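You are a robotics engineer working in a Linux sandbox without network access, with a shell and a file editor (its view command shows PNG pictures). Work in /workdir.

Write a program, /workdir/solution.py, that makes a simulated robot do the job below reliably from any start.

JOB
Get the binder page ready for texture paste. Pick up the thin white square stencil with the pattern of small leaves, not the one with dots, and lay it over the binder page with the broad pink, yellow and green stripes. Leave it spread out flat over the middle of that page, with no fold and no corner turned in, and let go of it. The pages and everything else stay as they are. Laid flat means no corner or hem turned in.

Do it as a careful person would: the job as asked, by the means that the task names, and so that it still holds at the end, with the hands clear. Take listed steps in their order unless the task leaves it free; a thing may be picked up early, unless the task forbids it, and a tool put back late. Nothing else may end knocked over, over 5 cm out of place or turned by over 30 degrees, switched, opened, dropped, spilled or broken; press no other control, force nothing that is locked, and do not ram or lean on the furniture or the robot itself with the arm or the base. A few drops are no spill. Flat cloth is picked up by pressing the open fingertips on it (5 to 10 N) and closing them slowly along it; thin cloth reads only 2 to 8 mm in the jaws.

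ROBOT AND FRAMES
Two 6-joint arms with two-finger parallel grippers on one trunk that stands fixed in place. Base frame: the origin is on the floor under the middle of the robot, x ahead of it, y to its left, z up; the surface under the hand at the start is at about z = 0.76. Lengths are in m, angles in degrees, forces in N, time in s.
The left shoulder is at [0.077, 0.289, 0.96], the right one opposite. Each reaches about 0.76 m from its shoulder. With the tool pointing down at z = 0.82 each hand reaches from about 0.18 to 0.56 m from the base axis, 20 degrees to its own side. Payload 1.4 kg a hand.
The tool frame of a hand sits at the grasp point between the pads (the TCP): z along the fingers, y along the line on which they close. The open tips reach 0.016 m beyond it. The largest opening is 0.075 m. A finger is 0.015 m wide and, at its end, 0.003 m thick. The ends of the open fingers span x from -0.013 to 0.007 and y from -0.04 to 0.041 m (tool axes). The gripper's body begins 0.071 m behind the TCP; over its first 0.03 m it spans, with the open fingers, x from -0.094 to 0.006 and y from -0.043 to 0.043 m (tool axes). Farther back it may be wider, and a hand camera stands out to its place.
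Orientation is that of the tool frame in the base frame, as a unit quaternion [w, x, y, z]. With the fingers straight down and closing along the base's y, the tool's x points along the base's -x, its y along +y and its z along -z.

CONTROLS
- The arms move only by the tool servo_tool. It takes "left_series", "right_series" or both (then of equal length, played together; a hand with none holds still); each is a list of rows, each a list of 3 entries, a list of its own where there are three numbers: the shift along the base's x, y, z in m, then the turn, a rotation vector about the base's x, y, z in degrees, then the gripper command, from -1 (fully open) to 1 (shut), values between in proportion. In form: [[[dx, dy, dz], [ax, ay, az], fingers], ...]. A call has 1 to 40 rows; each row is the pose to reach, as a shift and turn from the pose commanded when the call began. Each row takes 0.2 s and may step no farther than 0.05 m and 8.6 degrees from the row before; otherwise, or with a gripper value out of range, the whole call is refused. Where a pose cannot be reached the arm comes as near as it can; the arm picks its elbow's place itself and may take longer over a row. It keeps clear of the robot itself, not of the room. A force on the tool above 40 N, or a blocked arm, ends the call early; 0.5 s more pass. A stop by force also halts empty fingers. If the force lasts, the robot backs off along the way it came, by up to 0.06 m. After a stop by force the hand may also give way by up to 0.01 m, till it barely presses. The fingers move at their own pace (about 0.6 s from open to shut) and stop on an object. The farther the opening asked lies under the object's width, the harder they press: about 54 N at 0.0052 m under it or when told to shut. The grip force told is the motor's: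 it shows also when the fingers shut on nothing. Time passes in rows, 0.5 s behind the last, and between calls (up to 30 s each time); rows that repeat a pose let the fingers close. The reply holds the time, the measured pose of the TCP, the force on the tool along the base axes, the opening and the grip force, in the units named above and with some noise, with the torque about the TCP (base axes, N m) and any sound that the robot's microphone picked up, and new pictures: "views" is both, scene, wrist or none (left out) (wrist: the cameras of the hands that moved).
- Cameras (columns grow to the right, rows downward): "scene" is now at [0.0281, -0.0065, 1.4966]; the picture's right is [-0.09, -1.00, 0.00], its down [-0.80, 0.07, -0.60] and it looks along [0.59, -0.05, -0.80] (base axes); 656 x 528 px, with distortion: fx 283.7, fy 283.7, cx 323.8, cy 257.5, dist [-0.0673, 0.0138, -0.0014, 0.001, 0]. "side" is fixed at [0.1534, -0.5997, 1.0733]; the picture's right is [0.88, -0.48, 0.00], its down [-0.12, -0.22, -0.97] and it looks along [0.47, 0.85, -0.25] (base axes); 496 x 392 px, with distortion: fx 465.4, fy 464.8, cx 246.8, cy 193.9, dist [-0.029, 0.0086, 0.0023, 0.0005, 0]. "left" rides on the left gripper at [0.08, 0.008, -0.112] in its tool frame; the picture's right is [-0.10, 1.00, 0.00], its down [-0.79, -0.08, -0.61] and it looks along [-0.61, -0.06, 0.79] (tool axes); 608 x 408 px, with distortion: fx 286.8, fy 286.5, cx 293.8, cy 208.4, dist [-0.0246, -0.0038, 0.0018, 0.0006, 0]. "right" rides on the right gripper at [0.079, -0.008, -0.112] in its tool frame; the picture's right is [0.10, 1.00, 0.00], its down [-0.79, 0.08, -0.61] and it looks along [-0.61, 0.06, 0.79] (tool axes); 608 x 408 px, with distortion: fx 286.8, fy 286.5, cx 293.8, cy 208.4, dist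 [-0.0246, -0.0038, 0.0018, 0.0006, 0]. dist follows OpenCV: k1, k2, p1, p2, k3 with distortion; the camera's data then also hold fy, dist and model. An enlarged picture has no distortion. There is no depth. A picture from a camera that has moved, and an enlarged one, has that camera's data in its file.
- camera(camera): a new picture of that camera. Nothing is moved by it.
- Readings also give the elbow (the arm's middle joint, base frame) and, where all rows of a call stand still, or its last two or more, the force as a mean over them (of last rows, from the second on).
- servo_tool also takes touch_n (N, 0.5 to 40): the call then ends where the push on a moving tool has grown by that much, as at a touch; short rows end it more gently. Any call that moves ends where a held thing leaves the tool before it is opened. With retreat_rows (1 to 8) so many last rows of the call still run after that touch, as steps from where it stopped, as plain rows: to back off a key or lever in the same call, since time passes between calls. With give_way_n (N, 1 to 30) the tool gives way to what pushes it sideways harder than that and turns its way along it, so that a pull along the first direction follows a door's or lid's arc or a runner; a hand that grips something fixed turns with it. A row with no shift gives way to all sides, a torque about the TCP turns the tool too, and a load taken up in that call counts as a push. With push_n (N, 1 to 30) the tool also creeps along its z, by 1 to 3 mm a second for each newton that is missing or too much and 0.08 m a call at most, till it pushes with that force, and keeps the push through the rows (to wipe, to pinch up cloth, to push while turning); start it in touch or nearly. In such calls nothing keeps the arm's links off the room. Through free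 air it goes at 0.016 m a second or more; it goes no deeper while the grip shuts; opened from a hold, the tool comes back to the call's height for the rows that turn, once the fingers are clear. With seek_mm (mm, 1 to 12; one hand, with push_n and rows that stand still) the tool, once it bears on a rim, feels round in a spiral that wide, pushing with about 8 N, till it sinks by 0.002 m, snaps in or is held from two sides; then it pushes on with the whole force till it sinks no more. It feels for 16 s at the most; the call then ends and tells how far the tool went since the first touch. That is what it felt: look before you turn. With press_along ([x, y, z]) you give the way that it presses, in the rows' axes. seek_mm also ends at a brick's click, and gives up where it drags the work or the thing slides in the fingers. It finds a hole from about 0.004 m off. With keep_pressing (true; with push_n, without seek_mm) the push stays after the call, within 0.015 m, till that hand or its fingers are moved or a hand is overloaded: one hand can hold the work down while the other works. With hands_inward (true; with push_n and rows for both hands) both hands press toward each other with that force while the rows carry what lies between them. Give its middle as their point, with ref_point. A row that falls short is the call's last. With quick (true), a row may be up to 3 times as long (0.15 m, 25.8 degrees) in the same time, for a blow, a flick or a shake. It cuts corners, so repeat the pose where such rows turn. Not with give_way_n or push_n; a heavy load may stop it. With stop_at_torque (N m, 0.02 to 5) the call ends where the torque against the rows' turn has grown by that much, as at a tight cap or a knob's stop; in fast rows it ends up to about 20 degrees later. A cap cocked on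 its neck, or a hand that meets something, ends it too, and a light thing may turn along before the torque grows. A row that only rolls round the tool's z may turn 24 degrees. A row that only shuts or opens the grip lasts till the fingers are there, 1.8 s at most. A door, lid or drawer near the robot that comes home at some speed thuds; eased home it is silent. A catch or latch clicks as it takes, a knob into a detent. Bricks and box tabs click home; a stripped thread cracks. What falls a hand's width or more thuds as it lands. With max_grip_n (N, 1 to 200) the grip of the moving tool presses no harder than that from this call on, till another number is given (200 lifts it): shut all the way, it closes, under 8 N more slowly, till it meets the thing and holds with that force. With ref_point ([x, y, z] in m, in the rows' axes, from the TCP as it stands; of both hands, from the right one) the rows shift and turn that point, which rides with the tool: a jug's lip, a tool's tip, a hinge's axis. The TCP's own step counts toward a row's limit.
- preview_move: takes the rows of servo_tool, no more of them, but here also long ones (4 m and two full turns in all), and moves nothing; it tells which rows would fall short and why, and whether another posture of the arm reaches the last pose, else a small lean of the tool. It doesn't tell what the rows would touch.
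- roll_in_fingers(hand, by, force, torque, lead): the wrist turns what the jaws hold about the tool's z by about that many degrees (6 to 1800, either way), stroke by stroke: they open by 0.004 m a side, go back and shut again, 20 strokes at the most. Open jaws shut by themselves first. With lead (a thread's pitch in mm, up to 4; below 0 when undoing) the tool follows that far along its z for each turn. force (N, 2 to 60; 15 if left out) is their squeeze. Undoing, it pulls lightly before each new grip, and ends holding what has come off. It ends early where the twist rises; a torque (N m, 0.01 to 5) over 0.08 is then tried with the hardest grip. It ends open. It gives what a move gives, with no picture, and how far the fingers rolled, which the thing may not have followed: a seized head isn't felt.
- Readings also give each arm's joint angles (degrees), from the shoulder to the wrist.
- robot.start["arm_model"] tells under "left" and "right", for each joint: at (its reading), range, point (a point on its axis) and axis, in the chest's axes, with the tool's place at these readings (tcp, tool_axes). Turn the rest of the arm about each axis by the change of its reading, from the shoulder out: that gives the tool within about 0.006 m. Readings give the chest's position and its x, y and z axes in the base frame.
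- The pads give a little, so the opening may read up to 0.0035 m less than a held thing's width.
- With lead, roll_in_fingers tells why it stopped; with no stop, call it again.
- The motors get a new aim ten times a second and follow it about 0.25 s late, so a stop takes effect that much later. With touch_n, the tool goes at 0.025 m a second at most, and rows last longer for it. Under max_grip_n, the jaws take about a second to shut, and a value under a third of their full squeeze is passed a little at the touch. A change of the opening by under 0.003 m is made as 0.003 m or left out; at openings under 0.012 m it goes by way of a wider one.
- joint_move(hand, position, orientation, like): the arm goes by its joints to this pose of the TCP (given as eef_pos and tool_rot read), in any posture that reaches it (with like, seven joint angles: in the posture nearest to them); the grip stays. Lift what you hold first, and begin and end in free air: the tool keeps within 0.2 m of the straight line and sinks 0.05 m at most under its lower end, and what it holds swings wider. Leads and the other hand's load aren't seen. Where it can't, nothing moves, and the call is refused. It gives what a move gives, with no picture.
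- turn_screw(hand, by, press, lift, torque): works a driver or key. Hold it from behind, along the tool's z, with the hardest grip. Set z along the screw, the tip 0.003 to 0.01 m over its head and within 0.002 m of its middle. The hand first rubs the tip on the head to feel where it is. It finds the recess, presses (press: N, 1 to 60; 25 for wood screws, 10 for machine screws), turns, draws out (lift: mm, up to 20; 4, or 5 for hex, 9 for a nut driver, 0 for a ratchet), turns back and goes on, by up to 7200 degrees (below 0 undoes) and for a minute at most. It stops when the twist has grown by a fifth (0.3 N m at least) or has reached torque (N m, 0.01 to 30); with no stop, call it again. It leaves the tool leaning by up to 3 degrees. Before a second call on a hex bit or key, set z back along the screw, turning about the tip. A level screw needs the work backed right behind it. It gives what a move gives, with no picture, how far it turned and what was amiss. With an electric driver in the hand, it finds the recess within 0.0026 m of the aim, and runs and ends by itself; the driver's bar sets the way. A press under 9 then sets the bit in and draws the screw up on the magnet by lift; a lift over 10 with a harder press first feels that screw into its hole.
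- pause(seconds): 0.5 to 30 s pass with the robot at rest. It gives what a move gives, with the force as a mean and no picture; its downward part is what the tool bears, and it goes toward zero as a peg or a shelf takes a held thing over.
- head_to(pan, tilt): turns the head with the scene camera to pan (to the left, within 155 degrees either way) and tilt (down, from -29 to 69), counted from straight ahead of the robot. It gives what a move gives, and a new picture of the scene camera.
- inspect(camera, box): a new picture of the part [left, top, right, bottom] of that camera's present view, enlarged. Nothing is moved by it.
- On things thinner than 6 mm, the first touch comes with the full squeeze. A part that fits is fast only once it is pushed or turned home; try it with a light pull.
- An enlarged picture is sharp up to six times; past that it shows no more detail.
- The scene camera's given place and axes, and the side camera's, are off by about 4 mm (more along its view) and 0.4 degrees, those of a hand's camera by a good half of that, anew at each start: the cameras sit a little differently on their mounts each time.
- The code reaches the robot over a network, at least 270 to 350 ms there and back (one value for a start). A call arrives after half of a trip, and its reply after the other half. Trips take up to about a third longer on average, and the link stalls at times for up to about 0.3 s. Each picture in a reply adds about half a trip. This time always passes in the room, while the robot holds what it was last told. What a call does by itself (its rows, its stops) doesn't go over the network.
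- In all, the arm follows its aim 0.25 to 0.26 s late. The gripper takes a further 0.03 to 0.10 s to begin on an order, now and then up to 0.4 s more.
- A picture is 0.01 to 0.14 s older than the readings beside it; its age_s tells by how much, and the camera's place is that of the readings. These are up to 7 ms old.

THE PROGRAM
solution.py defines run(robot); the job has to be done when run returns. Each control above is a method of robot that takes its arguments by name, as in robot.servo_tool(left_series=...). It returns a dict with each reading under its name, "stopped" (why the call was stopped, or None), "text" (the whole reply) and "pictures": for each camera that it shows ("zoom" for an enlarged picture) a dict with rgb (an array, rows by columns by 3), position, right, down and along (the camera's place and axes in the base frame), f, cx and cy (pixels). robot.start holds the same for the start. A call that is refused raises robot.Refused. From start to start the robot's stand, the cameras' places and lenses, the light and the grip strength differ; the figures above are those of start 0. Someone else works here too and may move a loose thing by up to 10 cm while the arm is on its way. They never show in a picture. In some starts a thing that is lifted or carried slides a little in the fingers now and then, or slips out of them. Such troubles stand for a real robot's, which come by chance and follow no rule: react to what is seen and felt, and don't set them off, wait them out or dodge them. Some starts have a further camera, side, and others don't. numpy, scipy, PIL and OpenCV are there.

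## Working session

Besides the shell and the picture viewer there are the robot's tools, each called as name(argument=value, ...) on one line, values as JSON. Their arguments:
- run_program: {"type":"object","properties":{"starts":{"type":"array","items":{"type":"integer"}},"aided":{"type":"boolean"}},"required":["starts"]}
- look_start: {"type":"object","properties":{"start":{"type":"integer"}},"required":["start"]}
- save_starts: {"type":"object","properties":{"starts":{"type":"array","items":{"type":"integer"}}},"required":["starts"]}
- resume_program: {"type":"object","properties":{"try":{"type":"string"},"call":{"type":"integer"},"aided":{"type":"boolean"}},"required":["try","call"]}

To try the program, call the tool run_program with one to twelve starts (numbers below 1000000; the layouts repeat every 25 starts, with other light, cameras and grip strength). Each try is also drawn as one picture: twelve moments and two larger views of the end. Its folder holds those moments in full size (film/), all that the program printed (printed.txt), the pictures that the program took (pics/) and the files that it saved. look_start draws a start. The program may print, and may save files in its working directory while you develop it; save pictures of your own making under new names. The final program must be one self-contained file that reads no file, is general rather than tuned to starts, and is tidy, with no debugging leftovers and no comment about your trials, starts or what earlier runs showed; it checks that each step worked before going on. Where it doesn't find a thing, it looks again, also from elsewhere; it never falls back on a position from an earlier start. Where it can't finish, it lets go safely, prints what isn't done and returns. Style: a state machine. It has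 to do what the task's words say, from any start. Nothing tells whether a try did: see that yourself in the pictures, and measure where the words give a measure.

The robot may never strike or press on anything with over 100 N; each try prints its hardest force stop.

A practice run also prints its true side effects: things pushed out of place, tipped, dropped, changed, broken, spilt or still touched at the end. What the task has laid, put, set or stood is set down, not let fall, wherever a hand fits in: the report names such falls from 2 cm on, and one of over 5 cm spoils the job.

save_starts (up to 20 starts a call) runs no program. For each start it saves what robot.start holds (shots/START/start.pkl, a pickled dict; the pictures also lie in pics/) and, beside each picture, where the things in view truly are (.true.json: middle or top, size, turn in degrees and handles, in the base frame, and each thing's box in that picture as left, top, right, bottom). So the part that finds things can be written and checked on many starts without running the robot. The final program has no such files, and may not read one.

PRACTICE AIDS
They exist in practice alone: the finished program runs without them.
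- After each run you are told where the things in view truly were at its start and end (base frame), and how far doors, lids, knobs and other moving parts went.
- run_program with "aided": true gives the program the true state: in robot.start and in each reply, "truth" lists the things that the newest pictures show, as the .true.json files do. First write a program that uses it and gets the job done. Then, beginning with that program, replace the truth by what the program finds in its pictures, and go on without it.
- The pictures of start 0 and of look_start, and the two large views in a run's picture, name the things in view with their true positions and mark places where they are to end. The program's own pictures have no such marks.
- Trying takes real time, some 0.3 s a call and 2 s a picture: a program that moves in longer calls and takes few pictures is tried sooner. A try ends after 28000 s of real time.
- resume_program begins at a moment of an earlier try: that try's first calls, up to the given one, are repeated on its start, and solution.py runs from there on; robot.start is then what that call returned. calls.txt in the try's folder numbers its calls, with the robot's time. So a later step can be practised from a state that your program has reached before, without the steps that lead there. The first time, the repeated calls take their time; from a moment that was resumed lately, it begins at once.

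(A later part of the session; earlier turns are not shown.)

```bash
cd /workdir && cat devlib.py vis.py devlib2.py exp.py mk.sh lg.py mont.py t2.py; ls e*.py runs
```

```text
import numpy as np, pickle, sys
from scipy.spatial.transform import Rotation as Rot
np.set_printoptions(precision=4,suppress=True,linewidth=200)
DOWN=np.diag([-1.,1,-1])
def ori(yaw,tilt,roll=0): return Rot.from_euler('ZYX',[yaw,-tilt,roll],degrees=True).as_matrix()@DOWN
def ypr(R):
    a=Rot.from_matrix(R@DOWN).as_euler('ZYX',degrees=True); return np.array([a[0],-a[1],a[2]])
class Dev:
    def __init__(s,robot):
        s.r=robot; s.last=dict(robot.start); s.g={'left':-1,'right':-1}; s.n=0; s.truth={}; s.log=[]
        s.f=open('log.txt','w')
        s.note(robot.start,'start')
    def p(s,*a):
        print(*a,file=s.f); s.f.flush()
    def note(s,r,tag,h='right'):
        s.last.update(r); s.log.append((tag,r))
        for t in r.get('truth') or []: s.truth[t['name']]=t
        if 'right_eef_pos' in r:
            p,R=s.pose(h)
            s.p(s.n,tag,'t',r['clock'],p,ypr(R).round(1),'F',r[h+'_ft_force'],'M',r[h+'_moment'],'w',r[h+'_gripper_width'],r[h+'_grip_force'],r['stopped'])
            ex=[l for l in r['text'].split('\n') if not l.startswith(('left','right','chest','head pan','clock','stopped'))]
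            if ex: s.p('     ',ex)
        for t in r.get('truth') or []:
            if t['name']=='leaf stencil': s.p('      ST',t['centre'],t['own_corners'],t['top_z'],t['lies_open'],[u['centre'][:2] for u in r['truth'] if u['name'].endswith('binder page') and 'centre' in u])
        return r
    def call(s,name,tag=None,h='right',**k):
        s.n+=1
        return s.note(getattr(s.r,name)(**k),tag or name,h)
    def pose(s,h='right'):
        q=s.last[h+'_tool_rot']
        return np.array(s.last[h+'_eef_pos']),Rot.from_quat([q[1],q[2],q[3],q[0]]).as_matrix()
    def rows(s,d,rv,g0,g1,step=0.03,astep=6,n=None,hold=0):
        n=n or int(max(1,np.ceil(np.linalg.norm(d)/step),np.ceil(np.linalg.norm(rv)/astep)))
        rows=[[(np.array(d)*i/n).tolist(),(np.array(rv)*i/n).tolist(),float(g0+(g1-g0)*i/n)] for i in range(1,n+1)]
        return rows+[rows[-1]]*hold
    def shift(s,d,rv=(0,0,0),g=None,h='right',step=0.03,astep=6,n=None,hold=0,tag='shift',**k):
        g0=s.g[h]; g=g0 if g is None else g; s.g[h]=g
        return s.call('servo_tool',tag,h,**{h+'_series':s.rows(d,rv,g0,g,step,astep,n,hold)},**k)
    def goto(s,p,R=None,h='right',tag='goto',**k):
        p0,R0=s.pose(h); R=R0 if R is None else R
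        return s.shift(np.array(p)-p0,Rot.from_matrix(R@R0.T).as_rotvec(degrees=True),h=h,tag=tag,**k)
    def zoom(s,p,half=0.12,cam='scene',tag='zoom'):
        c=s.cam[cam] if hasattr(s,'cam') and cam in s.cam else None
        for t,r in s.log[::-1]:
            if cam in (r.get('pictures') or {}): c=r['pictures'][cam]; break
        v=np.array(p)-c['position']; z=v@c['along']; x,y=v@c['right']/z,v@c['down']/z
        k=1+c['dist'][0]*(x*x+y*y)
        u,w=c['cx']+c['f']*x*k,c['cy']+c['f']*y*k; a=half*c['f']/z
        H,W=c['rgb'].shape[:2]
        return s.call('inspect',tag,camera=cam,box=[int(max(0,u-a*1.24)),int(max(0,w-a)),int(min(W,u+a*1.24)),int(min(H,w+a))])
    def save(s):
        pickle.dump(s.log,open('log.pkl','wb'))
import numpy as np, cv2
from scipy.spatial.transform import Rotation as Rot
from scipy.optimize import least_squares
TABLE=0.76
class View:
    def __init__(s,p):
        s.rgb=p['rgb']; s.pos=np.array(p['position'],float)
        s.R=Rot.from_matrix(np.array([p['right'],p['down'],p['along']],float).T).as_matrix()
        s.K=np.array([[p['f'],0,p['cx']],[0,p.get('fy',p['f']),p['cy']],[0,0,1.]])
        s.dist=np.array(p.get('dist',np.zeros(5)),float)
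    def moved(s,pos,R):
        v=View.__new__(View); v.__dict__.update(s.__dict__); v.pos=pos; v.R=R; return v
    def project(s,P):
        c=(np.asarray(P,float)-s.pos)@s.R; z=np.maximum(c[...,2],1e-3)
        x,y=np.clip(c[...,0]/z,-1.8,1.8),np.clip(c[...,1]/z,-1.8,1.8)
        k1,k2,p1,p2,k3=s.dist; r=x*x+y*y; k=1+r*(k1+r*(k2+r*k3))
        xd=x*k+2*p1*x*y+p2*(r+2*x*x); yd=y*k+p1*(r+2*y*y)+2*p2*x*y
        return np.stack([s.K[0,0]*xd+s.K[0,2],s.K[1,1]*yd+s.K[1,2]],-1)
    def rays(s,uv):
        n=cv2.undistortPoints(np.asarray(uv,float).reshape(-1,1,2),s.K,s.dist).reshape(-1,2)
        return np.c_[n,np.ones(len(n))]@s.R.T
    def on_plane(s,uv,z=TABLE):
        d=s.rays(uv); return s.pos+d*((z-s.pos[2])/d[:,2])[:,None]
class Grid:
    """rows run along -x, columns along -y"""
    def __init__(s,c,hx,hy,res,yaw=0.):
        s.c=np.array(c[:2],float); s.res=res; s.h=2*int(hx/res)+1; s.w=2*int(hy/res)+1
        a=np.radians(yaw); s.ex=np.array([np.cos(a),np.sin(a)]); s.ey=np.array([-np.sin(a),np.cos(a)])
    def world(s,u,v,z=TABLE):
        u=np.asarray(u,float); v=np.asarray(v,float)
        xy=s.c-((v-s.h//2)*s.res)[...,None]*s.ex-((u-s.w//2)*s.res)[...,None]*s.ey
        return np.concatenate([xy,np.full(u.shape+(1,),z)],-1)
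    def pixel(s,P):
        d=np.asarray(P)[...,:2]-s.c
        return np.stack([s.w//2-d@s.ey/s.res,s.h//2-d@s.ex/s.res],-1)
    def warp(s,view,img=None,z=TABLE):
        img=view.rgb if img is None else img
        uv=view.project(s.world(*np.meshgrid(np.arange(s.w),np.arange(s.h)),z)).astype(np.float32)
        H,W=img.shape[:2]
        ok=(uv[...,0]>1)&(uv[...,0]<W-2)&(uv[...,1]>1)&(uv[...,1]<H-2)
        return cv2.remap(img,uv[...,0],uv[...,1],cv2.INTER_LINEAR,borderMode=cv2.BORDER_REPLICATE),ok
def blur(a,s): return cv2.GaussianBlur(a,(0,0),s)
def gray(rgb): return rgb.astype(np.float32).mean(2)
def detail(g,ok,fine=0.8,coarse=4.):
    m=ok.astype(np.float32); l=np.log(g+5)*m
    d=(blur(l,fine)/(blur(m,fine)+1e-4)-blur(l,coarse)/(blur(m,coarse)+1e-4))*m
    return d/np.sqrt(blur(d*d,2*coarse)/(blur(m,2*coarse)+1e-4)+0.004**2)
def top_detail(grid,view,fine=0.8,coarse=4.):
    g=gray(view.rgb)
    dark=cv2.dilate((blur(g,1.)<0.42*np.percentile(g,80)).astype(np.uint8),np.ones((7,7),np.uint8))
    t,ok=grid.warp(view,g); ok&=grid.warp(view,dark.astype(np.float32))[0]<0.5
    return detail(t,ok,fine,coarse),ok
def match_patches(a,oka,b,okb,half,reach,step,least=0.45):
    """places in a and where they show in b"""
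    out=[]; H,W=a.shape; m=half+reach
    bp=cv2.copyMakeBorder(b,reach,reach,reach,reach,cv2.BORDER_CONSTANT,value=0)
    for v in range(half,H-half,step):
        for u in range(half,W-half,step):
            sl=np.s_[v-half:v+half+1,u-half:u+half+1]
            if oka[sl].mean()<0.95 or not okb[v,u] or a[sl].std()<0.55: continue
            r=cv2.matchTemplate(bp[v-half:v+half+2*reach+1,u-half:u+half+2*reach+1],a[sl],cv2.TM_CCOEFF_NORMED)
            _,best,_,(i,j)=cv2.minMaxLoc(r)
            if best<least or min(i,j)<2 or max(i,j)>2*reach-2: continue
            q=r[j-1:j+2,i-1:i+2]
            Hs=-np.array([[q[1,0]-2*q[1,1]+q[1,2],(q[0,0]+q[2,2]-q[0,2]-q[2,0])/4],[0,q[0,1]-2*q[1,1]+q[2,1]]]); Hs[1,0]=Hs[0,1]
            ev=np.linalg.eigvalsh(Hs)
            if ev[0]<0.12*ev[1]: continue
            o=np.linalg.solve(Hs,[(q[1,2]-q[1,0])/2,(q[2,1]-q[0,1])/2])
            out.append([u,v,u+i-reach+o[0],v+j-reach+o[1],best])
    return np.array(out).reshape(-1,5)
def register(view,grid,ref,okref,dbg=False):
    """true pose of a hand camera from the table's map"""
    v=view; n=0; rms=9
    for half,reach,step,tol in ((12,34,12,3.),(12,10,10,1.5),(10,5,8,1.)):
        b,okb=top_detail(grid,v)
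        m=match_patches(ref,okref,b,okb,half,reach,step)
        if len(m)<8: return None,len(m),rms
        _,inl=cv2.findHomography(m[:,:2],m[:,2:4],cv2.RANSAC,tol)
        if inl is None or inl.sum()<8: return None,0,rms
        k=m[inl.ravel()>0]
        P=grid.world(k[:,0],k[:,1]); uv=v.project(grid.world(k[:,2],k[:,3]))
        def pose(x): return view.moved(view.pos+x[:3],Rot.from_rotvec(x[3:]).as_matrix()@view.R)
        def f(x): return np.r_[(pose(x).project(P)-uv).ravel(),x[:3]/0.03,x[3:]/0.15]
        x0=np.r_[v.pos-view.pos,Rot.from_matrix(v.R@view.R.T).as_rotvec()]
        r=least_squares(f,x0,loss='soft_l1',f_scale=0.7,x_scale=[.01]*3+[.03]*3)
        v=pose(r.x); n=len(k); rms=np.sqrt(np.mean(r.fun[:-6]**2))
        if dbg: print('   ',len(m),n,rms,r.x)
    return v,n,rms
def gw(w): return 1-2*w/0.075
class Dev2(Dev):
    def survey(s):
        s.shift([-0.05,0.22,0.03],h='left',tag='goto'); s.shift([-0.03,-0.25,0.03],tag='goto')
        s.call('head_to',pan=-10,tilt=55)
        s.map()
    def map(s):
        c=np.array(s.truth['leaf stencil']['centre']); pg=np.array(s.truth['spot of the striped binder page']['top'])
        s.G=Grid((c+pg)/2,0.24,0.24,0.001); G=s.G
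        s.ref=np.zeros((G.h,G.w),np.float32); s.ok=np.zeros(s.ref.shape,bool)
        for p,h in (((c+pg)/2,0.25),(c,0.11)):
            d,o=top_detail(G,View(s.zoom(p,h)['pictures']['zoom'])); o2=cv2.erode(o.astype(np.uint8),np.ones((7,7)))>0; s.ref[o2]=d[o2]; s.ok|=o2
        s.fix={}
    def locate(s,r,h='right'):
        v=View(r['pictures'][h]); p,R=s.pose(h)
        w,n,rms=register(v,s.G,s.ref,s.ok)
        if w is None: s.p('   no fix',n); return None
        dR=w.R@v.R.T; pt=w.pos+dR@(p-v.pos); s.fix[h]=(pt-p,dR)
        s.p('   true',n,'%.2f'%rms,pt,ypr(dR@R).round(1)); return pt,dR@R
    def tgoto(s,p,R,h='right',**k):
        dp,dR=s.fix.get(h,(np.zeros(3),np.eye(3)))
        return s.goto(np.array(p)-dp,dR.T@R,h=h,**k)
def trial(D,tilt=0,inset=0.015,F=9,w1=0.045,w2=0.028,roll=-0.4,rise=0.012,carry=True):
    st=D.truth['leaf stencil']; c=np.array(st['centre']); oc=np.array(st['own_corners'])
    e=(oc[0]+oc[1])/2; yaw=np.degrees(np.arctan2(*(c-e)[1::-1])); R=ori(yaw,tilt,roll)
    u=(c-e)/np.linalg.norm(c-e)
    g=e+u*(inset-0.016*np.sin(np.radians(tilt))); g[2]=0.76
    D.p('=== ',dict(tilt=tilt,inset=inset,F=F,w1=w1,w2=w2,roll=roll,rise=rise))
    if not D.fix:
        D.locate(D.tgoto(g+[0,0,0.09],R,views='wrist'))
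    D.locate(D.tgoto(g+[0,0,0.06],R,views='wrist'))
    D.tgoto(g+[0,0,0.045],R)
    D.locate(D.tgoto(g+[0,0,0.03],R,views='wrist'))
    D.shift([0,0,-0.04],step=0.004,touch_n=4,tag='touch')
    D.locate(D.shift([0,0,0],n=8,push_n=F,press_along=[0,0,-1],tag='push',views='wrist'))
    D.shift([0,0,0],g=gw(w1),n=5,tag='close',views='wrist')
    D.zoom(c,0.1,'side')
    fz=D.last['right_ft_force'][2]
    D.shift([0,0,0.0018*(fz-3)],n=4,tag='ease')
    D.shift([0,0,rise+0.006],g=gw(w2),n=6,tag='rise',views='wrist')
    D.zoom(c,0.1,'side')
    D.shift([0,0,0.07],step=0.01,tag='lift',views='wrist')
    D.zoom(c+[0,0,0.05],0.1,'side')
    if D.truth['leaf stencil']['centre'][2]<0.78 or not carry:
        D.shift([0,0,0],g=-1,n=3,tag='open'); return False
    pg=np.array(D.truth['spot of the striped binder page']['top'])
    t=pg+[-0.0765+inset,0,0]; R=ori(2,30)
    D.shift([0,0,0.02],step=0.01,tag='goto')
    D.tgoto(t+[0,0,0.125],R,step=0.015,astep=2.5,tag='carry',views='wrist')
    D.zoom(pg+[0,0,0.05],0.1,'side')
    D.tgoto(t+[0,0,0.06],R,step=0.008,tag='goto')
    D.tgoto(t+[0,0,0.03],R,step=0.005,tag='down')
    D.zoom(pg,0.1,'side')
    D.shift([0,0,0],g=-1,n=6,tag='open')
    D.shift([-0.02,0,0.08],step=0.01,tag='up',views='wrist')
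    D.zoom(pg,0.1,'side')
    return True
PANS={0: [-5.0, 53.5], 1: [-25.3, 62.0], 2: [-23.9, 60.9], 3: [-13.6, 61.8], 4: [-26.6, 58.7], 5: [6.7, 63.6], 6: [-21.2, 49.6], 7: [-18.0, 56.3], 8: [-18.8, 47.1], 9: [-5.6, 61.3], 10: [-18.3, 51.9], 11: [-7.5, 52.9], 12: [6.1, 54.7], 13: [0.5, 62.4], 14: [-9.5, 52.4], 15: [-14.6, 55.4], 16: [2.3, 64.7], 17: [7.8, 58.5], 18: [-15.1, 64.7], 19: [4.9, 62.7], 20: [-18.0, 55.6], 21: [-6.4, 57.3], 22: [-21.1, 65.1], 23: [9.9, 62.7], 24: [-19.5, 57.0], 25: [14.0, 55.9], 26: [-10.2, 51.5], 27: [-19.7, 63.6]}
def start_of(robot): return min(PANS,key=lambda s:np.abs(np.array(PANS[s])-robot.start['head pan, tilt']).sum())
def probe(D,tilt=20,inset=0.015,F=9,w1=0.045,w2=0.028,roll=-0.5,rise=0.012):
    def S(tag):
        st=D.truth['leaf stencil']; oc=np.array(st['own_corners']); p,_=D.pose()
        D.p('  >>',tag,'w %.1f'%(1000*D.last['right_gripper_width']),'tcpz %.0f'%(1000*p[2]-760),'near %.0f far %.0f'%(1000*np.linalg.norm(oc[0]-oc[1]),1000*np.linalg.norm(oc[2]-oc[3])),'cz',(1000*oc[:,2]-760).round().astype(int),'mid %.0f top %.0f'%(1000*st['centre'][2]-760,1000*st['top_z']-760))
    st=D.truth['leaf stencil']; c=np.array(st['centre']); oc=np.array(st['own_corners'])
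    e=(oc[0]+oc[1])/2; yaw=np.degrees(np.arctan2(*(c-e)[1::-1])); R=ori(yaw,tilt,roll)
    u=(c-e)/np.linalg.norm(c-e)
    g=e+u*(inset-0.016*np.sin(np.radians(tilt))); g[2]=0.76
    D.p('  >> === ',dict(tilt=tilt,inset=inset,F=F,w1=w1,w2=w2,roll=roll,rise=rise))
    if not D.fix:
        D.locate(D.tgoto(g+[0,0,0.09],R,views='wrist'))
        D.locate(D.tgoto(g+[0,0,0.06],R,views='wrist'))
        D.locate(D.tgoto(g+[0,0,0.045],R,views='wrist'))
    else: D.tgoto(g+[0,0,0.06],R); D.tgoto(g+[0,0,0.045],R)
    D.tgoto(g+[0,0,0.03],R)
    D.shift([0,0,-0.04],step=0.004,touch_n=4,tag='touch')
    D.shift([0,0,0],n=8,push_n=F,press_along=[0,0,-1],tag='push')
    D.shift([0,0,0],g=gw(w1),n=3,tag='close',views='wrist'); S('close')
    fz=D.last['right_ft_force'][2]
    D.shift([0,0,0.0018*(fz-3)],n=4,tag='ease')
    D.shift([0,0,rise+0.006],g=gw(w2),n=6,tag='rise'); S('rise')
    D.shift([0,0,0.10],step=0.01,tag='lift',views='wrist'); S('lift')
    D.zoom(c+[0,0,0.06],0.1,'side')
    if D.truth['leaf stencil']['centre'][2]>0.78:
        D.shift([0.08,0.04,0],step=0.015,tag='carry'); D.shift([-0.08,-0.04,0],step=0.015,tag='carry'); S('carry')
        D.tgoto(g+[0,0,0.055],step=0.008,R=R,tag='down'); S('down')
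        D.shift([0,0,-0.015],g=-1,n=6,tag='open'); S('open')
        D.shift([0,0,0.07],step=0.01,tag='up')
    else: D.shift([0,0,0],g=-1,n=3,tag='open')
    S('END'); D.zoom(c,0.1,'side')
#!/bin/bash
cat devlib.py vis.py devlib2.py exp.py $1 > solution.py
import sys,re
prev=None
for l in open(sys.argv[1]+'/log.txt'):
    l=l.rstrip()
    if l.strip().startswith('ST'):
        if l==prev: continue
        prev=l
        print('   '+l.strip().replace(', ',',').replace('0.','.')); continue
    l=re.sub(r'M \[[^\]]*\] ','',l); l=re.sub(r' +',' ',l).replace('None','')
    if 'goto' in l and len(sys.argv)<3: continue
    print(l[:150])
import sys,cv2,glob,numpy as np
# usage: mont.py out cols width files...
out,cols,w=sys.argv[1],int(sys.argv[2]),int(sys.argv[3]); fs=sys.argv[4:]
ims=[]
for f in fs:
    im=cv2.imread(f); im=cv2.resize(im,(w,int(im.shape[0]*w/im.shape[1])),interpolation=cv2.INTER_AREA)
    cv2.putText(im,'/'.join(f.split('/')[-3:]).replace('/pics',''),(4,14),0,0.45,(0,0,255),1); ims.append(im)
rows=[]
for i in range(0,len(ims),cols):
    r=ims[i:i+cols]; h=max(x.shape[0] for x in r)
    r=[np.pad(x,((0,h-x.shape[0]),(0,0),(0,0))) for x in r]+[np.zeros((h,w,3),np.uint8)]*(cols-len(r))
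    rows.append(np.hstack(r))
cv2.imwrite(out,np.vstack(rows))
from percep import *
import pickle,time,glob,json
np.set_printoptions(precision=4,suppress=True)
def load(f):
    p=json.load(open(f+'.json')); p['rgb']=cv2.imread(f+'.png')[...,::-1].copy(); return View(p)
if __name__=='__main__':
  for d in ['008_start0','008_start1','008_start2','009_start18','009_start20','009_start24']:
    log=pickle.load(open(f'runs/{d}/log.pkl','rb')); T={t['name']:t for t in log[0][1]['truth']}
    sc=View(log[3][1]['pictures']['scene']); z1=View(log[4][1]['pictures']['zoom']); z2=View(log[5][1]['pictures']['zoom'])
    c=np.array(T['leaf stencil']['centre'][:2]); pg=np.array(T['spot of the striped binder page']['top'][:2])
    t=time.time(); f=faint_squares(Grid([0.55,-0.1],0.38,0.45),z1)
    m,y,cl,h=fit_square(z2,*f[0][:2])
    print(d,[(a.round(3).tolist(),b,round(s,2)) for a,b,s in f],m-c,'%.1f cl %.2f half %.1f reg %.2f'%(y,cl,h,regularity(z2,m,y)),'%.1fs'%(time.time()-t))
    for v,G in ((sc,Grid([0.55,0],0.4,0.6,cell=0.002)),(z1,Grid(pg,0.2,0.2))):
        p=find_page(G,v); print('     page',p and (p[0]-pg,np.round(p[1:],3)))
  z=load('runs/003_start0/pics/006_zoom'); f=faint_squares(Grid([0.85,0.0],0.2,0.3),z); print(f)
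  for a,b,s in f: m,y,cl,h=fit_square(z,a,b); print(m,y,cl,h,regularity(z,m,y))
e1.py
e2.py
e3.py
e4.py
e5.py
e6.py
ela.py
exp.py

runs:
003_start0
004_start0
005_start0
006_start0
007_start0
008_start0
008_start1
008_start2
009_start18
009_start20
009_start24
```

```bash
cd /workdir && cat e5.py e6.py ela.py; python3 lg.py runs/009_start18 | head -70; ls runs/009_start18 runs/009_start18/pics
```

```text
def run(robot):
    D=Dev2(robot); D.survey(); s=start_of(robot)
    P={0:dict(tilt=0,inset=0.015),1:dict(tilt=0,inset=0.04),2:dict(tilt=20,inset=0.015)}[s]
    for w1 in (0.058,0.05,0.042,0.034):
        if trial(D,w1=w1,**P): break
    D.save()
def run(robot):
    D=Dev2(robot); D.survey(); s=start_of(robot)
    P={18:dict(inset=0.025),24:dict(inset=0.045),20:dict(inset=0.065)}[s]
    for w1,w2 in ((0.066,0.054),(0.063,0.048),(0.060,0.042),(0.058,0.036)):
        probe(D,w1=w1,w2=w2,**P)
    D.call('head_to',pan=120,tilt=0)
    D.save()
import numpy as np
from scipy.optimize import minimize
def solve(w,dl,a=37.5,Lh=76.5,n1=15,n2=14,th0=None):
    ds=np.r_[np.full(n1,a/n1),np.full(n2,(Lh-a)/n2)]; n=len(ds)
    sm=np.cumsum(ds)-ds/2; dd=np.diff(np.r_[0,sm])
    if th0 is None: th0=np.where(sm<a,np.sin(np.pi*sm/a)*0.9,0)+0.01
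    E=lambda t:50*np.sum(np.diff(np.r_[0,t])**2/dd)
    def gE(t):
        k=np.diff(np.r_[0,t])/dd; return 100*(k-np.r_[k[1:],0])
    cons=[dict(type='eq',fun=lambda t:np.sum((np.cos(t)*ds)[:n1])-w/2),
          dict(type='ineq',fun=lambda t:dl-np.cumsum((np.sin(t)*ds)[n1:]))]
    r=minimize(E,th0,jac=gE,constraints=cons,method='SLSQP',options=dict(maxiter=500,ftol=1e-10))
    t=r.x; k=np.diff(np.r_[0,t])/dd
    # forces from moment balance: M(s)=k ; inner: dk/ds=-P sin t ; outer: dk/ds = N cos t
    dk=np.diff(k)/((dd[1:]+dd[:-1])/2)
    P=-np.mean(dk[2:n1-2]/np.sin(t[2:n1-2])); N=max(0,dk[n1]/np.cos(t[n1]))
    s=(t[n1-1]+t[n1])/2
    return k.max(),-k.min(),np.degrees(np.arctan2(P,N)-s),P
print('rows: gap; cols: rise;  crest curvature/foot curvature (1/m) / friction angle needed')
dls=(1,2,4,6,9,12,16,20,25,30,38)
print('    ',*['%10d'%d for d in dls])
for w in (64,61,58,55,52,49,46,43,40,37,34,31,28):
    print('%4d'%w,*['%3.0f/%3.0f/%2.0f'%(1000*r[0],1000*r[1],r[2]) for r in (solve(w,d) for d in dls)])
0 start t 0.0 [ 0.3393 -0.2023 0.9707] [ 0.2 0.5 -0.1] F [-0.1, 0.1, -0.2] w 0.0751 0.1 
   ST [.38,-.2,.76] [[.3,-.127,.76],[.307,-.28,.76],[.46,-.273,.76],[.453,-.12,.76]] .76 1.0 []
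   ST [.38,-.2,.76] [[.3,-.127,.76],[.307,-.28,.76],[.46,-.273,.76],[.453,-.12,.76]] .76 1.0 [[.605,-.179],[.602,-.034]]
   ST [.38,-.2,.76] [[.3,-.127,.76],[.307,-.28,.76],[.46,-.273,.76],[.453,-.12,.76]] .76 1.0 []
3 head_to t 6.5 [ 0.3077 -0.4522 1.0007] [ 0. 0.5 -0.7] F [-5.7, 2.0, -1.1] w 0.0751 0.0 
 >> === {'tilt': 20, 'inset': 0.025, 'F': 9, 'w1': 0.066, 'w2': 0.054, 'roll': -0.5, 'rise': 0.012}
   ST [.38,-.2,.76] [[.3,-.127,.76],[.307,-.28,.76],[.46,-.273,.76],[.453,-.12,.76]] .76 1.0 [[.605,-.179],[.602,-.034]]
 true 629 0.17 [ 0.3297 -0.2034 0.8529] [-0.2 17. 2.5]
 true 494 0.19 [ 0.3225 -0.203 0.8191] [ 2.1 20.2 -0.2]
 true 408 0.23 [ 0.3226 -0.2027 0.8036] [ 2.5 19.7 -0.6]
10 touch t 18.7 [ 0.3214 -0.1995 0.7829] [ 5.8 23.4 -2.7] F [-0.1, -0.9, -0.3] w 0.0751 0.0 stopped in row 4 (right hand): the force on the tool chang
   ST [.382,-.199,.76] [[.302,-.126,.76],[.309,-.279,.76],[.462,-.271,.76],[.454,-.119,.76]] .76 1.0 [[.605,-.179],[.602,-.034]]
11 push t 21.2 [ 0.3313 -0.1961 0.7819] [ 5.4 25.8 -2.2] F [-2.4, -0.9, 11.0] w 0.0751 0.0 
   ST [.392,-.196,.76] [[.314,-.123,.76],[.319,-.275,.76],[.471,-.27,.76],[.466,-.118,.76]] .76 1.0 [[.605,-.179],[.602,-.034]]
12 close t 23.6 [ 0.3358 -0.1945 0.7821] [ 5.6 26.7 -2.3] F [-1.1, -0.7, 9.6] w 0.0647 1.3 
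   ST [.397,-.195,.765] [[.317,-.126,.76],[.322,-.268,.76],[.475,-.269,.76],[.47,-.116,.76]] .775 1.0 [[.605,-.179],[.602,-.034]]
 >> close w 64.7 tcpz 22 near 142 far 153 cz [0 0 0 0] mid 5 top 15
13 ease t 25.4 [ 0.3278 -0.198 0.7829] [ 5.9 24.9 -2.8] F [2.6, 0.9, -0.6] w 0.0644 0.0 
   ST [.39,-.2,.76] [[.308,-.13,.76],[.319,-.282,.76],[.471,-.271,.76],[.46,-.119,.76]] .76 1.0 [[.605,-.179],[.602,-.034]]
14 rise t 27.5 [ 0.3164 -0.203 0.7953] [ 6.5 22.3 -3.7] F [1.0, 0.2, -2.2] w 0.0545 0.1 
   ST [.384,-.201,.76] [[.298,-.136,.76],[.319,-.287,.76],[.47,-.266,.76],[.449,-.115,.76]] .76 1.0 [[.605,-.179],[.602,-.034]]
 >> rise w 54.5 tcpz 35 near 152 far 152 cz [0 0 0 0] mid 0 top 0
15 lift t 30.4 [ 0.3171 -0.2034 0.8942] [ 6.6 22.2 -3.7] F [-1.3, -1.9, -2.7] w 0.0545 0.1 
 >> lift w 54.5 tcpz 134 near 152 far 152 cz [0 0 0 0] mid 0 top 0
17 open t 32.8 [ 0.3174 -0.2029 0.8949] [ 6.6 22.3 -3.6] F [0.4, 0.1, -1.4] w 0.0751 0.1 
 >> END w 75.1 tcpz 135 near 152 far 152 cz [0 0 0 0] mid 0 top 0
 >> === {'tilt': 20, 'inset': 0.025, 'F': 9, 'w1': 0.063, 'w2': 0.048, 'roll': -0.5, 'rise': 0.012}
22 touch t 38.8 [ 0.3274 -0.2061 0.7826] [11.4 23.1 -3. ] F [0.6, 0.8, 1.7] w 0.0751 0.1 stopped in row 5 (right hand): the force on the tool changed 
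   ST [.386,-.2,.76] [[.3,-.135,.76],[.321,-.286,.76],[.472,-.265,.76],[.451,-.114,.76]] .76 1.0 [[.605,-.179],[.602,-.034]]
23 push t 41.2 [ 0.3355 -0.2035 0.7818] [11.2 24.9 -2.6] F [-3.8, -1.2, 12.3] w 0.0751 0.1 
   ST [.395,-.197,.76] [[.309,-.132,.76],[.33,-.283,.76],[.481,-.262,.76],[.46,-.111,.76]] .76 1.0 [[.605,-.179],[.602,-.034]]
24 close t 47.7 [ 0.338 -0.2032 0.782 ] [11.1 25.5 -2.6] F [-2.4, -0.6, 9.7] w 0.0615 1.0 
   ST [.397,-.198,.766] [[.311,-.139,.76],[.329,-.276,.76],[.481,-.263,.76],[.461,-.112,.76]] .778 1.0 [[.605,-.179],[.602,-.034]]
 >> close w 61.5 tcpz 22 near 138 far 152 cz [0 0 0 0] mid 6 top 18
25 ease t 49.5 [ 0.3308 -0.2064 0.7826] [11.3 23.8 -3. ] F [0.9, 0.7, -0.6] w 0.0615 0.8 
   ST [.389,-.201,.766] [[.303,-.142,.76],[.322,-.279,.76],[.474,-.266,.76],[.453,-.115,.76]] .778 1.0 [[.605,-.179],[.602,-.034]]
26 rise t 52.1 [ 0.3203 -0.2103 0.7952] [11.5 21.5 -3.2] F [0.2, 0.0, -3.1] w 0.0476 0.1 
   ST [.386,-.2,.76] [[.299,-.136,.76],[.322,-.287,.76],[.473,-.264,.76],[.45,-.113,.76]] .76 1.0 [[.605,-.179],[.602,-.034]]
 >> rise w 47.6 tcpz 35 near 153 far 153 cz [0 0 0 0] mid 0 top 0
27 lift t 55.0 [ 0.3218 -0.2098 0.8948] [11.6 21.5 -3.3] F [-0.3, 0.2, -2.3] w 0.0476 0.0 
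 >> lift w 47.6 tcpz 135 near 153 far 153 cz [0 0 0 0] mid 0 top 0
29 open t 57.3 [ 0.322 -0.2097 0.8949] [11.6 21.6 -3.3] F [-0.8, -0.1, -1.9] w 0.0751 0.1 
 >> END w 75.1 tcpz 135 near 153 far 153 cz [0 0 0 0] mid 0 top 0
 >> === {'tilt': 20, 'inset': 0.025, 'F': 9, 'w1': 0.06, 'w2': 0.042, 'roll': -0.5, 'rise': 0.012}
34 touch t 63.3 [ 0.3292 -0.2056 0.7824] [11.9 22.7 -2.9] F [2.9, 1.5, -0.4] w 0.0751 0.1 stopped in row 5 (right hand): the force on the tool changed
   ST [.39,-.198,.76] [[.303,-.134,.76],[.325,-.284,.76],[.476,-.263,.76],[.454,-.112,.76]] .76 1.0 [[.605,-.179],[.602,-.034]]
35 push t 65.8 [ 0.342 -0.2011 0.782 ] [11.8 25.9 -2.7] F [-2.8, -0.9, 11.0] w 0.0751 0.2 
   ST [.403,-.195,.76] [[.317,-.13,.76],[.338,-.281,.76],[.489,-.26,.76],[.468,-.109,.76]] .76 1.0 [[.605,-.179],[.602,-.034]]
36 close t 67.8 [ 0.3442 -0.201 0.782 ] [11.7 26.4 -2.6] F [-1.5, 0.2, 8.8] w 0.0574 0.9 
   ST [.405,-.196,.766] [[.319,-.139,.76],[.336,-.271,.76],[.489,-.261,.76],[.469,-.111,.76]] .78 .99 [[.605,-.179],[.602,-.034]]
 >> close w 57.4 tcpz 22 near 133 far 151 cz [0 0 0 0] mid 6 top 20
37 ease t 70.1 [ 0.3382 -0.2026 0.7829] [11.9 24.8 -2.7] F [2.2, 0.5, -0.5] w 0.06 0.1 
   ST [.398,-.197,.766] [[.312,-.14,.76],[.331,-.275,.76],[.483,-.262,.76],[.462,-.112,.76]] .78 .99 [[.605,-.179],[.602,-.034]]
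38 rise t 72.2 [ 0.3259 -0.2074 0.7937] [12.1 21.9 -3.2] F [3.5, 0.8, -3.0] w 0.0406 0.9 
   ST [.383,-.199,.777] [[.298,-.154,.76],[.314,-.267,.76],[.466,-.259,.762],[.446,-.117,.764]] .798 .9 [[.605,-.179],[.602,-.034]]
 >> rise w 40.6 tcpz 34 near 114 far 143 cz [0 0 2 4] mid 17 top 38
39 lift t 75.0 [ 0.3253 -0.2078 0.8916] [12.1 21.7 -3.3] F [0.1, -0.4, -2.3] w 0.0406 0.3 
   ST [.363,-.203,.824] [[.28,-.172,.848],[.294,-.255,.858],[.41,-.268,.76],[.396,-.128,.76]] .896 .63 [[.605,-.179],[.602,-.034]]
 >> lift w 40.6 tcpz 132 near 85 far 141 cz [88 98 0 0] mid 64 top 136
41 carry t 77.8 [ 0.4072 -0.1682 0.8979] [12. 22.8 -2.7] F [-4.3, -3.5, -0.7] w 0.0406 0.1 
   ST [.442,-.165,.827] [[.361,-.134,.858],[.376,-.217,.866],[.484,-.23,.76],[.469,-.09,.76]] .901 .6 [[.605,-.179],[.602,-.034]]
42 carry t 79.8 [ 0.3276 -0.2059 0.8958] [11.7 22. -3. ] F [4.2, 2.3, 0.6] w 0.0406 0.3 
   ST [.363,-.2,.826] [[.281,-.169,.854],[.295,-.251,.864],[.406,-.265,.76],[.392,-.125,.76]] .9 .6 [[.605,-.179],[.602,-.034]]
 >> carry w 40.6 tcpz 136 near 84 far 141 cz [ 94 104 0 0] mid 66 top 140
43 down t 82.7 [ 0.3269 -0.2065 0.8202] [11.9 23.5 -2.9] F [2.3, 0.9, 0.3] w 0.0406 0.4 
   ST [.386,-.199,.786] [[.303,-.162,.76],[.312,-.254,.768],[.463,-.262,.76],[.449,-.12,.76]] .821 .83 [[.605,-.179],[.602,-.034]]
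 >> down w 40.6 tcpz 60 near 93 far 143 cz [0 8 0 0] mid 26 top 61
44 open t 84.8 [ 0.3277 -0.2067 0.8059] [12.1 23.4 -3.1] F [-0.9, 0.5, 2.1] w 0.0748 0.1 
   ST [.397,-.196,.761] [[.314,-.127,.762],[.328,-.278,.76],[.48,-.264,.76],[.466,-.113,.76]] .763 1.0 [[.605,-.179],[.602,-.034]]
 >> open w 74.8 tcpz 46 near 152 far 152 cz [2 0 0 0] mid 1 top 3
runs/009_start18:
calls.txt
film
film.png
log.pkl
log.txt
pics
printed.txt
solution.py

runs/009_start18/pics:
000_left.json
000_left.png
000_right.json
000_right.png
000_scene.json
000_scene.png
000_side.json
000_side.png
003_scene.json
003_scene.png
004_zoom.json
004_zoom.png
005_zoom.json
005_zoom.png
006_right.json
006_right.png
007_right.json
007_right.png
009_right.json
009_right.png
014_right.json
014_right.png
018_right.json
018_right.png
019_zoom.json
019_zoom.png
022_zoom.json
022_zoom.png
029_right.json
029_right.png
033_right.json
033_right.png
035_zoom.json
035_zoom.png
037_zoom.json
037_zoom.png
045_right.json
045_right.png
049_right.json
049_right.png
050_zoom.json
050_zoom.png
058_zoom.json
058_zoom.png
066_right.json
066_right.png
070_right.json
070_right.png
071_zoom.json
071_zoom.png
079_zoom.json
079_zoom.png
080_scene.json
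080_scene.pngException ignored on flushing sys.stdout:
BrokenPipeError: [Errno 32] Broken pipe
```

View /workdir/start0/pics/000_scene.png

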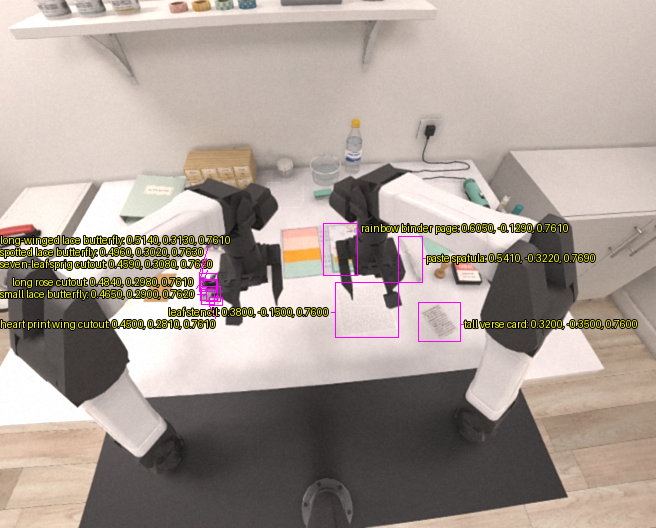

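```bash
cd /workdir && ls runs/008_start1/pics | grep png | tr '\n' ' '; python3 lg.py runs/008_start1 | cut -c1-170; python3 mont.py v/a.png 3 520 $(ls runs/008_start1/pics/*.png | grep -v 000_ | head -18)
```

```text
000_left.png 000_right.png 000_scene.png 000_side.png 003_scene.png 004_zoom.png 005_zoom.png 006_right.png 007_right.png 010_right.png 013_right.png 014_right.png 015_zoom.png 018_right.png 019_zoom.png 020_right.png 022_zoom.png 024_right.png 026_zoom.png 030_zoom.png 033_right.png 034_zoom.png 0 start t 0.0 [ 0.3404 -0.1984 0.9701] [-0.1 -0.1 0.5] F [-0.2, 0.0, -0.2] w 0.075 0.1 
   ST [.38,-.25,.76] [[.3,-.177,.76],[.307,-.33,.76],[.46,-.323,.76],[.453,-.17,.76]] .76 1.0
3 head_to t 6.4 [ 0.3089 -0.4458 1.0011] [-0.2 -0.1 -0.2] F [-4.1, 1.8, -1.8] w 0.075 0.0 
=== {'tilt': 0, 'inset': 0.04, 'F': 9, 'w1': 0.058, 'w2': 0.028, 'roll': -0.4, 'rise': 0.012}
 true 517 0.18 [ 0.3319 -0.2563 0.8525] [1.4 2.2 0.7]
 true 378 0.19 [ 0.3376 -0.2541 0.8177] [ 2.3 -0.7 -0.4]
 true 314 0.25 [ 0.3502 -0.2506 0.7925] [ 2.7 1.1 -0.2]
10 touch t 17.5 [ 0.3627 -0.248 0.7768] [ 4.2 -0.7 -0.5] F [1.6, -0.2, 1.7] w 0.075 0.0 stopped in row 6 (right hand): the force on the tool changed b
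   ST [.379,-.249,.76] [[.299,-.177,.76],[.306,-.329,.76],[.459,-.322,.76],[.451,-.17,.76]] .76 1.0
11 push t 19.9 [ 0.3628 -0.248 0.776 ] [ 4.5 -0.7 -0.5] F [-0.2, -1.1, 10.0] w 0.0748 0.1 
   ST [.379,-.249,.76] [[.299,-.177,.76],[.307,-.329,.76],[.459,-.322,.76],[.452,-.17,.76]] .76 1.0
 true 200 0.38 [ 0.3493 -0.2509 0.7771] [ 2.7 0.9 -0.2]
12 close t 22.5 [ 0.3628 -0.2466 0.7761] [ 4.4 -0.8 -0.4] F [-1.0, -0.8, 10.7] w 0.0576 0.9 
   ST [.379,-.249,.765] [[.298,-.186,.76],[.304,-.318,.76],[.456,-.321,.761],[.449,-.17,.761]] .784 .98
14 ease t 24.7 [ 0.3628 -0.2471 0.7767] [ 4.4 -0.8 -0.4] F [0.8, 0.4, 2.7] w 0.0574 1.2 
   ST [.379,-.249,.765] [[.298,-.186,.76],[.303,-.318,.76],[.456,-.321,.761],[.449,-.17,.761]] .784 .98
15 rise t 26.7 [ 0.3592 -0.2484 0.7884] [ 4.5 -1.6 -0.9] F [1.1, -0.4, -2.4] w 0.0268 1.6 
   ST [.373,-.251,.772] [[.291,-.217,.76],[.293,-.294,.76],[.443,-.32,.76],[.437,-.176,.76]] .809 .77
17 lift t 29.6 [ 0.3598 -0.2483 0.8563] [ 4.5 -2. -0.8] F [2.2, -0.1, -2.3] w 0.0268 1.0 
   ST [.374,-.249,.831] [[.295,-.223,.812],[.295,-.283,.805],[.443,-.29,.785],[.439,-.194,.798]] .872 .47
   ST [.374,-.249,.832] [[.295,-.223,.813],[.296,-.283,.806],[.444,-.29,.786],[.439,-.193,.799]] .872 .47
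   ST [.373,-.249,.851] [[.293,-.224,.832],[.294,-.283,.825],[.442,-.29,.804],[.438,-.194,.818]] .891 .47
20 carry t 36.0 [ 0.5814 -0.0825 0.8961] [ 3.9 29.3 -0.1] F [-13.1, -6.7, -2.8] w 0.0268 0.7 
   ST [.604,-.082,.883] [[.545,-.054,.829],[.549,-.114,.82],[.688,-.123,.876],[.677,-.027,.89]] .933 .42
   ST [.601,-.082,.799] [[.525,-.058,.768],[.526,-.113,.763],[.676,-.127,.765],[.67,-.026,.774]] .832 .47
23 down t 41.4 [ 0.5856 -0.0778 0.7962] [ 3.9 29.8 -0.1] F [0.4, 0.3, 2.8] w 0.0268 0.9 
   ST [.607,-.078,.791] [[.53,-.063,.763],[.528,-.102,.761],[.678,-.131,.761],[.674,-.025,.761]] .826 .49
25 open t 53.6 [ 0.583 -0.0787 0.7898] [ 3.7 29.2 -0.1] F [-0.2, -0.1, 1.0] w 0.075 0.0 
   ST [.604,-.078,.79] [[.527,-.03,.764],[.528,-.131,.767],[.679,-.138,.764],[.677,-.013,.766]] .818 .73
26 up t 56.2 [ 0.5569 -0.0799 0.8508] [ 4.2 27.1 -0.6] F [-0.9, -1.3, -2.7] w 0.0748 0.0 
   ST [.594,-.084,.765] [[.514,-.012,.771],[.523,-.164,.775],[.674,-.155,.762],[.665,-.003,.766]] .777 1.0
```

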